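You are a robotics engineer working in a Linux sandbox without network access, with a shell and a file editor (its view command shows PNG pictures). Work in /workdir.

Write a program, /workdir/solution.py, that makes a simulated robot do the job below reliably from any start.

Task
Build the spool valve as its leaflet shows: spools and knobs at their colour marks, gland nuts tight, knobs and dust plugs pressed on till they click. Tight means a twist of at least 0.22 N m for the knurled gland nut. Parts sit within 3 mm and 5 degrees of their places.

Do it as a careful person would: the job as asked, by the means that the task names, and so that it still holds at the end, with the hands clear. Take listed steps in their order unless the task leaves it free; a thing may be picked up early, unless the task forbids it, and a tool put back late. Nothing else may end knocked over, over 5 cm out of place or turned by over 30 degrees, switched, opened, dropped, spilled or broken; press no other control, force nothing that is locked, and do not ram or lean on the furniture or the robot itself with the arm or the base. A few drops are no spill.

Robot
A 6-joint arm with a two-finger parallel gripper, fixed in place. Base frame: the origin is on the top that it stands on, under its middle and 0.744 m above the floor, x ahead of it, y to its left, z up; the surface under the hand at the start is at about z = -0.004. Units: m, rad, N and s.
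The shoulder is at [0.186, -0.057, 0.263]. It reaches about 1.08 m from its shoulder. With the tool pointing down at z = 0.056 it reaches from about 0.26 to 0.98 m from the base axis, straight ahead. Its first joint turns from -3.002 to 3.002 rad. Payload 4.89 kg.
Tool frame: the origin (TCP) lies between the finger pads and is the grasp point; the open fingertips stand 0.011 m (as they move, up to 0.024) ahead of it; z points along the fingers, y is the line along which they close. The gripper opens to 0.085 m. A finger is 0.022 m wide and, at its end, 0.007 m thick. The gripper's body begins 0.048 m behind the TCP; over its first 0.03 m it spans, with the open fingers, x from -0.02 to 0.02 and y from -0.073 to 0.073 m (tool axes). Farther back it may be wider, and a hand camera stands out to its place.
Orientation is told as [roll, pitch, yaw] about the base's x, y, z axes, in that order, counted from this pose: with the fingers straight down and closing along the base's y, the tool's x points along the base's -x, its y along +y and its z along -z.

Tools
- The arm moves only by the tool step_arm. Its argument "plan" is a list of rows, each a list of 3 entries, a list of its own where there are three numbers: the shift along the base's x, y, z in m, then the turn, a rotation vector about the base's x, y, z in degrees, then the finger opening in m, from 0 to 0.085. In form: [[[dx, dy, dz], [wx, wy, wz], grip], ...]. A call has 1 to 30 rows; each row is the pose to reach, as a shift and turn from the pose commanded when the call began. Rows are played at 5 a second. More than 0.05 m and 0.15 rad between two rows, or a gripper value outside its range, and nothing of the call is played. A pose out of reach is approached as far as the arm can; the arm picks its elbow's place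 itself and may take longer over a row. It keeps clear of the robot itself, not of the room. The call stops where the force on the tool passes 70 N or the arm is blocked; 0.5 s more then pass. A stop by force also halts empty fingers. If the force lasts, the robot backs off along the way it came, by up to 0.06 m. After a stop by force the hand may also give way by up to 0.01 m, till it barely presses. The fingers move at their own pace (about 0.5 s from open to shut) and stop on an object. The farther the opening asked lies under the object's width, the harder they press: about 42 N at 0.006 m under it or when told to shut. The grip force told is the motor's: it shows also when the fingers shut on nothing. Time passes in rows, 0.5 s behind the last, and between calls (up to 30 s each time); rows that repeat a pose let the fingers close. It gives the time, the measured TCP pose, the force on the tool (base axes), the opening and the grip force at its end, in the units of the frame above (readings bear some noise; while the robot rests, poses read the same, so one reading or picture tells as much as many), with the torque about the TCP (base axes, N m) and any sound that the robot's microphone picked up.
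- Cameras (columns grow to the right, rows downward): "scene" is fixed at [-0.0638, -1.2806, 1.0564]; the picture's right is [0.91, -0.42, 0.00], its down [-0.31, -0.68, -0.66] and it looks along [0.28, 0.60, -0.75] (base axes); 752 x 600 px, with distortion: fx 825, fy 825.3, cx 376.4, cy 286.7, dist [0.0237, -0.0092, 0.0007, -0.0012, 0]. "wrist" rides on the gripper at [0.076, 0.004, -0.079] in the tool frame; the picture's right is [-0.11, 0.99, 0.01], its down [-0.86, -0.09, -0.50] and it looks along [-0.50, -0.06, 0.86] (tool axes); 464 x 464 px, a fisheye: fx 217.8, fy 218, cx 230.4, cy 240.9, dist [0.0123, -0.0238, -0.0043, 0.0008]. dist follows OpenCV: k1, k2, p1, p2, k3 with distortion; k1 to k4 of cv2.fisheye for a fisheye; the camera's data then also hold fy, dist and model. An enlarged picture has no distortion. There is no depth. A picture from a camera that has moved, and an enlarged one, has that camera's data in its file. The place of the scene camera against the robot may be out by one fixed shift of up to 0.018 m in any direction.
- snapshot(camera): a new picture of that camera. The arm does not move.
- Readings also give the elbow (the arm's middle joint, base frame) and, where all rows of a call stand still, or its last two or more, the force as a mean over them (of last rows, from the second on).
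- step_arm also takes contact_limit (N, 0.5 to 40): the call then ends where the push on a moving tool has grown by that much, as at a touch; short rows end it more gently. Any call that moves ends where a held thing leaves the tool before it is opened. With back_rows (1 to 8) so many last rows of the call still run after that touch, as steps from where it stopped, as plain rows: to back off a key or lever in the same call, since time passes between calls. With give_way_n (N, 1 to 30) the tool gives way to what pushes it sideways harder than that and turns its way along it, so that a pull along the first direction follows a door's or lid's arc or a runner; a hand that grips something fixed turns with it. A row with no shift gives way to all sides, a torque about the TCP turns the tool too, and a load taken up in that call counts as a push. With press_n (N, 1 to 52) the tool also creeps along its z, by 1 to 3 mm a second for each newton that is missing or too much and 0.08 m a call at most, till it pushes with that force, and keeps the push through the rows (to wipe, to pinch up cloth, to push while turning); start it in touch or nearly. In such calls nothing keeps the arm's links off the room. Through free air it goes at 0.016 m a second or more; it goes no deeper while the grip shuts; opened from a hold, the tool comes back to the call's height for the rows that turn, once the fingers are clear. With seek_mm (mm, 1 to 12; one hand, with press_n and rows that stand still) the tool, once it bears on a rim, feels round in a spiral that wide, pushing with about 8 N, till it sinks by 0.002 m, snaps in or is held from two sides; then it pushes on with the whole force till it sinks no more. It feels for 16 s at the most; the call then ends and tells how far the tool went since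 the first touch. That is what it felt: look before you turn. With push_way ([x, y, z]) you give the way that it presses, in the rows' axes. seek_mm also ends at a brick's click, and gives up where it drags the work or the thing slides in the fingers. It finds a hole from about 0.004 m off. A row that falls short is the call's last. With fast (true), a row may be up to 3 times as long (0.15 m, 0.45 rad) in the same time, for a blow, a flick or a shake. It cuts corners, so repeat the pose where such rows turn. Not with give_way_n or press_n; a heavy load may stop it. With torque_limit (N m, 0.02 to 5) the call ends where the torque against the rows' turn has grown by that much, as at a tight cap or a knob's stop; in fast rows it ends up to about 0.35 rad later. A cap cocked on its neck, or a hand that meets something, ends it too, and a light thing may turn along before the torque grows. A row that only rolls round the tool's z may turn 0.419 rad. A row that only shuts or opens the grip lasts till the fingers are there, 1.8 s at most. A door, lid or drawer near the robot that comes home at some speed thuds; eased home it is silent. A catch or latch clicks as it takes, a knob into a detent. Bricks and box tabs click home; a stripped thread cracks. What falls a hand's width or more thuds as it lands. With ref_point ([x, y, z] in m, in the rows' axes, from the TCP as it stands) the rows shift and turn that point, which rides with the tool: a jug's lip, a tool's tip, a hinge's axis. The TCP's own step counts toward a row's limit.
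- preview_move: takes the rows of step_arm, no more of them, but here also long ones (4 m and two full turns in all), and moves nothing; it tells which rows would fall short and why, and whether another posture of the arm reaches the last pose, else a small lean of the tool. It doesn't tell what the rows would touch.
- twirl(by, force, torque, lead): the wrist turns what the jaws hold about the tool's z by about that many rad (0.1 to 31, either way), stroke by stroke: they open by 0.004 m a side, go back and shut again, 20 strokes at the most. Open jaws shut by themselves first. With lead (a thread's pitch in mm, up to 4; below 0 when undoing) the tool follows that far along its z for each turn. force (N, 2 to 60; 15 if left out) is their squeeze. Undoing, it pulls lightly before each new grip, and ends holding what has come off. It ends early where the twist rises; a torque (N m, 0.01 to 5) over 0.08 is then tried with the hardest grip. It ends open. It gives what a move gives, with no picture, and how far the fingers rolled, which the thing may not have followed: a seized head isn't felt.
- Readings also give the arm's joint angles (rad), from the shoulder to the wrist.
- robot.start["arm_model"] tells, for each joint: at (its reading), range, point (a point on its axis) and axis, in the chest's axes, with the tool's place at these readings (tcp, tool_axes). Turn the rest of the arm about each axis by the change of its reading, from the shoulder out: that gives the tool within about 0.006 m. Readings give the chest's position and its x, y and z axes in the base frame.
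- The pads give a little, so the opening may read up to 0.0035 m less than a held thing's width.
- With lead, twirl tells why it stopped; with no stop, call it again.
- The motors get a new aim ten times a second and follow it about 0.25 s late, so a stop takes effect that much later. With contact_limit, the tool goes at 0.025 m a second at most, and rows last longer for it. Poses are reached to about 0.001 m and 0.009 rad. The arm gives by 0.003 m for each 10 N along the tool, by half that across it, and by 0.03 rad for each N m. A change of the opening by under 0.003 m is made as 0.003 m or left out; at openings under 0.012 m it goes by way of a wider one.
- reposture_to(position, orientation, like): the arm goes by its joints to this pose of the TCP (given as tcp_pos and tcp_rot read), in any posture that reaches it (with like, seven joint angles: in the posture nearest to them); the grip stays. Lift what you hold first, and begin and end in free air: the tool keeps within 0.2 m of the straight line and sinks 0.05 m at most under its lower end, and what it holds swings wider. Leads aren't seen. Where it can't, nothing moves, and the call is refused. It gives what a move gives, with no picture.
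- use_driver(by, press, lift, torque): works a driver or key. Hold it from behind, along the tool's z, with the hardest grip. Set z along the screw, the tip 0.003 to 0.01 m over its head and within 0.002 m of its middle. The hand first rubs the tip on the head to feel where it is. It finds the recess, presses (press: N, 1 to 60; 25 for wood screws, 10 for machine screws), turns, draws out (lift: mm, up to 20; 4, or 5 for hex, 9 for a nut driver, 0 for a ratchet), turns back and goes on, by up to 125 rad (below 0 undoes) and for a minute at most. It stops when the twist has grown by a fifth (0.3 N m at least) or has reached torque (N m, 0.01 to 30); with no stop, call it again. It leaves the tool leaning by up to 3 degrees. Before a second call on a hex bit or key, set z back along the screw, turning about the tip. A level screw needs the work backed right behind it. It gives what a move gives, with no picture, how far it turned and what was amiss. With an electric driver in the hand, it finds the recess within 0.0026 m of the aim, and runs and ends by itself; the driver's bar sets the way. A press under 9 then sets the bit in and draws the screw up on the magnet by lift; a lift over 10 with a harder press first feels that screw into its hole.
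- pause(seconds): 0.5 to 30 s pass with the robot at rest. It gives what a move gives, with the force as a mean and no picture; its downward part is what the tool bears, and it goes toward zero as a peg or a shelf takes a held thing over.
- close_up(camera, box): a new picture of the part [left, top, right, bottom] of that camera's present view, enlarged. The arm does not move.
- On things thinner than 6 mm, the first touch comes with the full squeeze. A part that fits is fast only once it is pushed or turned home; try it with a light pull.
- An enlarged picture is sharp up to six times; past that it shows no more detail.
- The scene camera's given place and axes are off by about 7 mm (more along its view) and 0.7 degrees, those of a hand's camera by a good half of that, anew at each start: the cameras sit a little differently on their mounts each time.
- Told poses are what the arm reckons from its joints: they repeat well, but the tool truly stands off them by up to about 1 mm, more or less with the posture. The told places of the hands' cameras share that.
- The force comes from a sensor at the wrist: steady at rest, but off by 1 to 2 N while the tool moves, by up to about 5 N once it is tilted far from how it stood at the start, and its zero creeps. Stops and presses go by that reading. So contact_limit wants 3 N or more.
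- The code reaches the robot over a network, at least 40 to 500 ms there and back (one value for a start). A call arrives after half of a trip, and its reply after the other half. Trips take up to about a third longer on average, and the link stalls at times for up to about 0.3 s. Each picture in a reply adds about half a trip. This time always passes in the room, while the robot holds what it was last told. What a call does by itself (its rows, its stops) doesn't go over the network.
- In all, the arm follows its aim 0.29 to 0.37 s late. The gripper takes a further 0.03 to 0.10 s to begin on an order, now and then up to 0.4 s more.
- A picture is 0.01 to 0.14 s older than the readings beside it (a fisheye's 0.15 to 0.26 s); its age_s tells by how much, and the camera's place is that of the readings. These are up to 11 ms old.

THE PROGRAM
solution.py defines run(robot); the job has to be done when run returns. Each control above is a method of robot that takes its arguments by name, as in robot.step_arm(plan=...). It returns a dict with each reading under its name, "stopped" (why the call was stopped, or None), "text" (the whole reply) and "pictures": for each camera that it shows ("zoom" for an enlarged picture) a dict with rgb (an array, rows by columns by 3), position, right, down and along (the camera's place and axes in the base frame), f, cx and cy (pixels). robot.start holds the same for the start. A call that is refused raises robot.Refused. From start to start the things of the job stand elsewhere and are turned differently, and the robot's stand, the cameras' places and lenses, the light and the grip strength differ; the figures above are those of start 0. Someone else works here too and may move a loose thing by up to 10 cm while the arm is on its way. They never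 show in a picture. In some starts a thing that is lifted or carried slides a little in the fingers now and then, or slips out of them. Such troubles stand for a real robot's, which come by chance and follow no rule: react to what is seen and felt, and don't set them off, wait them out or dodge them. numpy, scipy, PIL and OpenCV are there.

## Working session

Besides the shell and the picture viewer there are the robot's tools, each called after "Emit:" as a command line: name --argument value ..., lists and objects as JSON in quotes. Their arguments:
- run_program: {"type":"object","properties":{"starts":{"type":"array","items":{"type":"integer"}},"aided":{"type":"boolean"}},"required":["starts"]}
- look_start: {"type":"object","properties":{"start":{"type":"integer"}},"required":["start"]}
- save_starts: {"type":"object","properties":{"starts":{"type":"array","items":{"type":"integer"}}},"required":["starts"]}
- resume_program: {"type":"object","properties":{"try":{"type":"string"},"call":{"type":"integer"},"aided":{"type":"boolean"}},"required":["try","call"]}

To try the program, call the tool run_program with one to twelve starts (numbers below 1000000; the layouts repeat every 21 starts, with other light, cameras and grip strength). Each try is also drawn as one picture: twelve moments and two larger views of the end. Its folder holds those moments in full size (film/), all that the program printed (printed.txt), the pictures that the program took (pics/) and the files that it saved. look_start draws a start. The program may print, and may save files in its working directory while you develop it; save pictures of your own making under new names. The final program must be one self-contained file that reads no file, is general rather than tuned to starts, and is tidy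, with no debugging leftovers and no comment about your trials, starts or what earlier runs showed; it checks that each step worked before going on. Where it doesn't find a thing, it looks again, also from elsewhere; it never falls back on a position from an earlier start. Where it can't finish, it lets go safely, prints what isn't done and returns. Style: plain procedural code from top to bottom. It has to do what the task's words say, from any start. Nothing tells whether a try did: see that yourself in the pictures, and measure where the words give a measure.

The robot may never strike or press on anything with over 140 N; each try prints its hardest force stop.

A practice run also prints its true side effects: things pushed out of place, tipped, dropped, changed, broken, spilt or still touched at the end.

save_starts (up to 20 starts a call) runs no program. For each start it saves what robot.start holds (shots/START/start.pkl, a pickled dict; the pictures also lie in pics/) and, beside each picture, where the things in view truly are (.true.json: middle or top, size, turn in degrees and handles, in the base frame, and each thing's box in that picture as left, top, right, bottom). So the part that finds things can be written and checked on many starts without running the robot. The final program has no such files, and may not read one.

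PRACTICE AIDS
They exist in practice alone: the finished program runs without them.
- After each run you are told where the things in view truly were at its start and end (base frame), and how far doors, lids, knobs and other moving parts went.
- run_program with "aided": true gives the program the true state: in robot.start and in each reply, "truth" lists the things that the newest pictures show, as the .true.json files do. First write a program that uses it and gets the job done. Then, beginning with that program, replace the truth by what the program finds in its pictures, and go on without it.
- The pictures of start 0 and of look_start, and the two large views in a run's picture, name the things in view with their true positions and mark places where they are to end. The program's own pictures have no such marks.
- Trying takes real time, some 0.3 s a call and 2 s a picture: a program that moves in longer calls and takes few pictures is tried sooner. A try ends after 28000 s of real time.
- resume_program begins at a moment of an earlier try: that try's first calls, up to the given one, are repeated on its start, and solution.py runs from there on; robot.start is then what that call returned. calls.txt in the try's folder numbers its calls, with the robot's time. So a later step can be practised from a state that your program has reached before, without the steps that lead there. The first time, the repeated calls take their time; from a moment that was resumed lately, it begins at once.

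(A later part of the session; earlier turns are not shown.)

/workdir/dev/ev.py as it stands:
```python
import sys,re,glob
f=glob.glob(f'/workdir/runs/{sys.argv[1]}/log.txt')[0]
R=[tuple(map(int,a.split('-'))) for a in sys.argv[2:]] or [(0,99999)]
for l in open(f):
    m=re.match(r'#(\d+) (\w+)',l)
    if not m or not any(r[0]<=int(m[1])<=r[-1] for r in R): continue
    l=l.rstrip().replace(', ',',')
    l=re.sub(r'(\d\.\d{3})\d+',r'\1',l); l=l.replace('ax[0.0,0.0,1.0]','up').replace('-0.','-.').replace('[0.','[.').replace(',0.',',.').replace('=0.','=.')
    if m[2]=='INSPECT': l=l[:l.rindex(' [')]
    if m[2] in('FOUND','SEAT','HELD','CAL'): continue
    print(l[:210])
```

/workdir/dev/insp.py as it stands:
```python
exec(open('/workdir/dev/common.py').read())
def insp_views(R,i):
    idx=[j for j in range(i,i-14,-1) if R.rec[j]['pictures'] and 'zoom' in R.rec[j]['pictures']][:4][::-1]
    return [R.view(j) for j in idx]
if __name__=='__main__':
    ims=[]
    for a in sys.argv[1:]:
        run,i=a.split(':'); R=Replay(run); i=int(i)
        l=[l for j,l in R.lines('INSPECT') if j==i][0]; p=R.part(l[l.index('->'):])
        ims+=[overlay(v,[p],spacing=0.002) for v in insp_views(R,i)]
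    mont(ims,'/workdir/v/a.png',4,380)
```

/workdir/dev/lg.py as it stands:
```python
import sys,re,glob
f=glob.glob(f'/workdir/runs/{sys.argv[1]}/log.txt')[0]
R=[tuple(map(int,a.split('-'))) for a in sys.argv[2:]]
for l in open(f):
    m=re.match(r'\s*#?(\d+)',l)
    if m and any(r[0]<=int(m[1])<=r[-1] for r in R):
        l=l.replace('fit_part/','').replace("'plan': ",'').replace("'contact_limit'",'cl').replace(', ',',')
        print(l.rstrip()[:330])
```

```bash
cd /workdir && python3 dev/ev.py 016_start21 160-600 | grep -v 'INSPECT.*fit=.[0-3]' | cut -c1-200; python3 dev/ev.py 016_start21 962-1370 | cut -c1-200
```

```text
#160 SEATED sleeve at yellow [-.08,.0,-1.25] 0.86 0.638 [110.043,.014] True
#160 STEP 2 sleeve at green
#160 TAKE sleeve at green <plug  [.276,-.539,.005] up score=1.253> 12.59 [-10.0,.0] 0.035 [.0,.0,.023] [.349,[.157,-.475,-.004],1.571]
#162 LOCATE <plug  [.278,-.538,.005] up fit=.926 score=.689> moved [1.573,1.027,.0] [210.011,.716]
#167 DROP plug 10 0
#167 TROUBLE None 0 []
#193 INSPECT <sleeve  [.353,-.218,.008] ax[-.966,.259,.0] score=.867> -> <sleeve  [.353,-.217,.008] ax[-.962,.273,.005] fit=.499 score=.610> True 4
#223 INSPECT <sleeve  [.321,-.448,.008] ax[.259,.966,.0] score=.403> -> <sleeve  [.337,-.457,.010] ax[-.073,.995,-.07] fit=.818 score=.174> True 5
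#223 TRUTH [[steel sleeve,[.353,-.219,.009],90]] missing []
#223 TAKE sleeve at green <knob red [.306,-.485,.009] up score=1.14> 11.15 [.0,.0] 0.041 [-.007,.0,.016] [0,[.157,-.475,-.004],1.571]
#227 LOCATE <knob red [.308,-.484,.009] up fit=.936 score=.728> moved [2.346,.731,.0] [358.112,.648]
#233 HOLD knob [.05,-.0,-.0] [-.61,-.1,.72] [-.61,-.1,.72] lean [.3,.3] fit 0.932 0.940 0.940
#235 SET <knob red [.157,-.475,.009] ax[-.0,.0,1.0] fit=.932 score=1.14>
#237 TROUBLE no way [<sleeve  [.337,-.457,.010] ax[-.073,.995,-.07] fit=.818 score=.174>]
#286 INSPECT <sleeve  [.351,-.218,.008] ax[-.966,.259,.0] score=.842> -> <sleeve  [.352,-.219,.008] ax[-.955,.296,.001] fit=.493 score=.603> True 4
#314 INSPECT <sleeve  [.396,-.579,.008] ax[1.0,.0,.0] score=.339> -> <sleeve  [.408,-.564,.016] ax[-.822,-.043,.568] fit=.615 score=.201> True 4
#314 TAKE sleeve at green <bush  [.450,-.575,.001] up score=1.145> 7.053 [-20.0,.0] 0.041 [.0,.0,.021] [0,[.144,-.556,-.004],1.571]
#317 LOCATE <bush  [.451,-.573,.001] up fit=.976 score=.797> moved [1.426,1.684,.0] [39.483,.558]
#323 HOLD bush [-.12,-.11,.0] [-.4,-.13,.38] [-.37,-.12,.34] lean [-.1,-.1] fit 0.987 0.987 0.987
#325 SET <bush  [.144,-.556,.001] up fit=.987 score=1.145>
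#327 TROUBLE no way [<sleeve  [.408,-.564,.016] ax[-.822,-.043,.568] fit=.615 score=.201>]
#387 INSPECT <sleeve  [.352,-.218,.008] ax[-.966,.259,.0] score=.735> -> <sleeve  [.352,-.219,.008] ax[-.955,.296,.004] fit=.498 score=.609> True 4
#417 TROUBLE no way []
#484 INSPECT <plug  [.166,-.653,.005] ax[-.0,-.0,-1.0] score=1.198> -> <plug  [.166,-.652,.005] ax[.004,.006,-1.0] fit=.912 score=.732> True 4
#533 INSPECT <sleeve  [.353,-.218,.008] ax[-.966,.259,.0] score=.626> -> <sleeve  [.353,-.217,.008] ax[-.956,.292,.014] fit=.547 score=.617> True 4
#533 TAKE sleeve at green <sleeve  [.353,-.217,.008] ax[-.956,.292,.014] fit=.547 score=.617> 12.44 [-22.0,.0] 0.041 [-.017,.0,.016] [.349,[.170,-.393,-.004],0]
#536 LOCATE <sleeve  [.352,-.218,.008] ax[-.932,.362,.014] fit=.923 score=.752> moved [-.217,-.607,.0] [28.586,.040]
#542 HOLD sleeve [.34,.05,.0] [-.2,-.03,.41] [-.2,-.03,.41] lean [-.8,-.8] fit 0.719 0.729 0.729
#544 SET <sleeve  [.170,-.393,.008] ax[.94,.342,.0] fit=.719 score=.617>
#546 TAKE sleeve at green <sleeve  [.170,-.393,.008] ax[.94,.342,.0] fit=.719 score=.617> 4.701 [15.0,50.0] 0.041 [.008,-.0,.031] [2.793,[.170,-.393,-.004],1.571]
#549 LOCATE <sleeve  [.169,-.394,.008] ax[.942,.335,.0] fit=.871 score=.598> moved [-.955,-.397,.0] [121.702,.01]
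#554 TROUBLE put aside <sleeve  [.008,.0,.031] ax[-.644,-.0,-.765] fit=.719 score=.617>
#557 HOLD sleeve [.09,-.09,-.0] [-.37,-.13,.59] [-.39,-.13,.6] lean [.1,.2] fit 0.973 0.973 0.977
#559 SET <sleeve  [.170,-.393,.021] ax[-.0,.0,1.0] fit=.973 score=.617>
#586 INSPECT <sleeve  [.169,-.394,.021] up score=.506> -> <sleeve  [.169,-.394,.021] ax[.0,-.001,1.0] fit=.845 score=.524> True 4
#586 TRUTH [] missing []
#586 TAKE sleeve at green <sleeve  [.169,-.394,.021] up fit=.845 score=.524> 9.66 [.0,.0] 0.041 [.0,.0,.033] None
#589 LOCATE <sleeve  [.169,-.394,.021] up fit=.846 score=.603> moved [.050,.143,.0] [130.494,.010]
#594 HOLD sleeve [-.01,-.1,-.0] [-.09,-.11,.14] [-.09,-.11,.14] lean [.2,.2] fit 0.936 0.936 0.936
#596 INSERT sleeve at green foot over inside/home -25.13 28.01 off [.18,.13] [.2,-.7,-2.1]
#600 SEATED sleeve at green [.14,-.0,-.51] 0.804 0.590 [154.284,.016] True
#600 STEP 3 spool at red
#600 TAKE spool at red <spool red [.459,-.283,.051] up score=1.004> 9.611 [.0,.0] 0.025 [.0,.0,.045] None
#962 SEATED nut at green [.19,.0,.71] 0.936 0.735 [198.201,.384] True
#962 STEP 15 knob at red
#962 TAKE knob at red <knob red [.156,-.476,.009] up score=1.082> 9.66 [.0,.0] 0.041 [.0,.0,.016] None
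#964 LOCATE <knob red [.156,-.475,.009] up fit=.970 score=.731> moved [-.019,.942,.0] [358.152,.641]
#969 DROP knob 7 0
#969 TROUBLE None 0 [heard: thud]
#996 INSPECT <knob red [.198,-.631,.008] ax[-.5,.866,.0] score=1.01> -> <knob red [.198,-.630,.008] ax[-.498,.867,.005] fit=.846 score=.736> True 4
#996 TRUTH [[steel sleeve,[.398,-.54,.029],180],[seal ring,[.398,-.54,.069],180],[red knob,[.198,-.63,.009],90]] missing []
#996 TAKE knob at red <knob red [.198,-.630,.008] ax[-.498,.867,.005] fit=.846 score=.736> 1.69 [-65.0,-40.0] 0.032 [.001,.0,.018] [0,[.140,-.516,-.004],1.571]
#999 LOCATE <knob red [.198,-.630,.008] ax[-.503,.864,.005] fit=.862 score=.704> moved [-.058,-.080,.0] [357.960,.636]
#1004 TROUBLE put aside <knob red [.001,.0,.018] ax[.764,-.0,-.645] fit=.846 score=.736>
#1006 HOLD knob [.42,-.06,.0] [-.2,-.14,.92] [-.1,-.15,1.4] lean [-.3,1.9] fit 0.935 0.959 0.981
#1008 SET <knob red [.140,-.516,.009] ax[.0,-.0,1.0] fit=.935 score=.736>
#1035 INSPECT <knob red [.140,-.517,.009] up score=1.068> -> <knob red [.141,-.517,.009] ax[.004,-.004,1.0] fit=.943 score=.846> True 4
#1035 TRUTH [[steel sleeve,[.398,-.54,.029],180],[seal ring,[.398,-.54,.069],180]] missing []
#1035 TAKE knob at red <knob red [.141,-.517,.009] up fit=.943 score=.846> 9.66 [.0,.0] 0.041 [.0,.0,.016] None
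#1038 LOCATE <knob red [.140,-.517,.009] up fit=.991 score=.741> moved [-.136,.035,.0] [358.289,.647]
#1043 HOLD knob [.05,-.09,-.0] [.02,-.09,.03] [.02,-.09,.03] lean [.7,.7] fit 0.956 0.958 0.958
#1045 INSERT knob at red foot over inside/home -7.802 -.210 off [-.37,.31] [-1.6,-1.8,-.9]
#1050 SEATED knob at red [-.11,-.0,-1.0] 0.936 0.584 [354.752,.627] True
#1050 STEP 16 knob at yellow
#1050 TAKE knob at yellow <knob yellow [.254,-.698,.009] up score=1.128> 9.241 [-60.0,.0] 0.041 [.0,.0,.016] None
#1052 LOCATE <knob yellow [.256,-.697,.009] up fit=.948 score=.765> moved [2.094,.773,.0] [43.784,.769]
#1057 DROP knob 11 0
#1057 TROUBLE None 0 []
#1061 SEATED knob at yellow [-.16,.0,8.96] 0.194 0.015 [174.361,.464] False
#1063 SEATED knob at yellow [-.24,-.0,7.99] 0.133 -.014 [175.711,.444] False
#1079 TRUTH [[steel sleeve,[.398,-.54,.029],180],[seal ring,[.398,-.54,.069],180],[yellow knob,[.452,-.874,.01],134]] missing [[knob,yellow]]
#1079 TROUBLE no way []
#1119 TAKE knob at yellow <knob yellow [.450,-.874,.009] up score=.874> 7.496 [60.0,20.0] 0.041 [-.000,-.0,.016] None
#1122 LOCATE <knob yellow [.447,-.876,.009] up fit=.631 score=.551> moved [-2.274,-1.925,.0] [43.193,.778]
#1138 TRUTH [[steel sleeve,[.398,-.54,.029],180],[seal ring,[.398,-.54,.069],180],[yellow knob,[.452,-.874,.01],134]] missing [[knob,yellow]]
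#1138 TROUBLE no way []
#1188 TROUBLE no way []
#1255 INSPECT <plug  [.166,-.653,.005] ax[-.0,-.0,-1.0] score=1.202> -> <plug  [.166,-.652,.005] ax[.007,.002,-1.0] fit=.958 score=.733> True 4
#1255 FAILED the knob at yellow was not found
#1256 STEP 17 knob at green
#1256 TAKE knob at green <knob green [.247,-.502,.009] up score=1.012> 9.66 [.0,.0] 0.041 [.0,.0,.016] None
#1259 LOCATE <knob green [.248,-.500,.009] up fit=.975 score=.686> moved [.490,1.821,.0] [142.714,.704]
#1264 HOLD knob [.48,-.06,-.0] [.05,-.11,.49] [.05,-.11,.49] lean [.6,.6] fit 0.953 0.955 0.955
#1266 INSERT knob at green foot over inside/home -7.514 0.077 off [.11,-.07] [-1.8,-.5,-2.5]
#1271 SEATED knob at green [-.12,-.0,.46] 0.951 0.490 [147.002,.702] True
#1271 HELP knob at green 0.000 False
#1279 SEATED knob at green [-.26,.0,-1.38] 0.957 0.495 [146.820,.711] True
#1279 STEP 18 plug in port P
#1279 TAKE plug in port P <plug  [.259,-.738,.005] up score=1.302> 9.66 [.0,.0] 0.035 [.0,.0,.023] None
#1281 LOCATE <plug  [.261,-.735,.005] up fit=.952 score=.737> moved [1.355,2.269,.0] [209.943,.713]
#1287 HOLD plug [-.18,-.1,.0] [-.74,-.18,.69] [-.74,-.18,.69] lean [-.0,-.0] fit 0.909 0.901 0.910
#1289 INSERT plug in port P foot over inside/home -5.935 0.138 off [.26,.27] [-2.1,.6,-.6]
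#1294 SEATED plug in port P [-.24,-.0,-1.04] 0.936 0.604 [209.804,.732] True
#1294 STEP 19 plug in port T
#1294 TAKE plug in port T <plug  [.166,-.652,.005] ax[-.0,-.0,-1.0] fit=.958 score=.733> 2.295 [-10.0,58.0] 0.035 [-.003,-.0,.021] [.349,[.140,-.516,-.004],0]
#1296 LOCATE <plug  [.166,-.651,.005] ax[.0,.0,-1.0] fit=.974 score=.690> moved [-.11,.123,.0] [209.694,.706]
#1302 HOLD plug [.24,-.14,.0] [-1.58,-.29,2.0] [-1.58,-.29,2.0] lean [-.6,-.6] fit 0.976 0.976 0.976
#1304 SET <plug  [.140,-.516,.005] ax[-.94,-.342,-.0] fit=.976 score=.733>
#1306 TAKE plug in port T <plug  [.140,-.516,.005] ax[-.94,-.342,-.0] fit=.976 score=.733> 4.508 [15.0,-40.0] 0.035 [-.001,-.0,.024] [.698,[.140,-.516,-.004],1.571]
#1309 LOCATE <plug  [.140,-.518,.005] ax[-.931,-.364,-.0] fit=.954 score=.661> moved [-.702,-1.834,.0] [209.881,.696]
#1310 TROUBLE take 0.034
#1334 INSPECT <plug  [.140,-.519,.005] up score=.901> -> <plug  [.139,-.518,.005] ax[-.935,-.354,-.019] fit=.945 score=.605> True 4
#1334 TRUTH [[steel sleeve,[.398,-.54,.029],180],[seal ring,[.398,-.54,.069],180],[yellow knob,[.452,-.874,.01],134]] missing []
#1334 TAKE plug in port T <plug  [.139,-.518,.005] ax[-.935,-.354,-.019] fit=.945 score=.605> 2.734 [-164.0,50.0] 0.035 [-.000,-.0,.025] [1.047,[.140,-.516,-.004],1.571]
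#1336 LOCATE <plug  [.139,-.519,.005] ax[-.936,-.352,-.019] fit=.948 score=.617> moved [-.010,-.109,.0] [208.776,.682]
#1337 TROUBLE take 0.034
#1362 INSPECT <plug  [.140,-.519,.005] up score=.868> -> <plug  [.14,-.518,.005] ax[-.937,-.349,-.017] fit=.937 score=.605> True 4
#1362 TRUTH [[steel sleeve,[.398,-.54,.029],180],[seal ring,[.398,-.54,.069],180],[yellow knob,[.452,-.874,.01],134]] missing []
#1362 TAKE plug in port T <plug  [.14,-.518,.005] ax[-.937,-.349,-.017] fit=.937 score=.605> 0.405 [15.0,-40.0] 0.035 [-.001,.0,.024] [.698,[.140,-.516,-.004],1.571]
#1365 LOCATE <plug  [.140,-.518,.005] ax[-.933,-.36,-.017] fit=.942 score=.670> moved [.044,.049,.0] [211.106,.692]
#1366 TROUBLE take 0.034
```

```bash
cd /workdir && python3 dev/lg.py 016_start21 553-554 1003-1004 1310-1310 1337-1337 1366-1366 | grep -v '^#' | sed 's/approached as far as the arm can//' | cut -c1-300; grep -h 'out of reach' runs/016_start*/log.txt | sed 's/.*(row [0-9]*: //; s/;.*//' | sort | uniq -c; timeout 300 python3 dev/insp.py 016_start21:193 016_start21:223 016_start21:314
```

```text
  553 fetch/set_down/travel {20} t 1361.9 [0.1675,-0.3881,0.1233] [-0.208,-0.323,-0.138] F [0.2,-0.1,-2.9] Tz -0.02 g 0.0245 37.7 ["out of reach,: row 18 (row 18: the arm would meet the robot's body; short by 0.003 m and 0.122 rad)"]
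  554 fetch/set_down/travel {12} t 1363.0 [0.1676,-0.388,0.1229] [-0.21,-0.33,-0.146] F [-0.1,-0.2,-2.9] Tz 0.01 g 0.0245 37.7 ["out of reach,: row 1 (row 1: the arm would meet the robot's body; short by 0.002 m and 0.087 rad)"]
  1003 fetch/set_down/travel {20} t 2570.0 [0.1563,-0.5647,0.098] [0.682,0.126,-2.129] F [-0.9,-1.1,-2.7] Tz 0.1 g 0.0248 38.0 ["out of reach,: row 16 (row 16: the arm would meet the robot's body; short by 0.003 m and 0.052 rad)"]
  1004 fetch/set_down/travel {18} t 2571.0 [0.1564,-0.5646,0.0978] [0.681,0.124,-2.138] F [-1.2,-0.9,-2.5] Tz 0.09 g 0.0248 37.8 ["out of reach,: row 1 (row 1: the arm would meet the robot's body; short by 0.005 m and 0.105 rad)"]
  1310 fetch/take/travel {17} t 3224.2 [0.1342,-0.5213,0.1556] [-0.002,-0.595,0.372] F [-0.6,-0.3,-3.5] Tz -0.05 g 0.0347 0.0 ["out of reach,: row 9 (row 9: the arm would meet the robot's body; short by 0.01 m and 0.105 rad)"]
  1337 fetch/take/travel {18} t 3286.8 [0.1079,-0.5313,0.1559] [-0.004,0.436,-2.78] F [-1.2,0.4,-3.3] Tz -0.11 g 0.0347 0.0 ["out of reach,: row 7 (row 7: the arm would meet the robot's body; short by 0.002 m and 0.07 rad)"]
  1366 fetch/take/travel {17} t 3360.9 [0.1344,-0.521,0.1556] [0.005,-0.59,0.368] F [-0.6,0.1,-3.6] Tz -0.06 g 0.0347 0.1 ["out of reach,: row 9 (row 9: the arm would meet the robot's body; short by 0.01 m and 0.105 rad)"]
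     50 the arm would meet the robot's body
```

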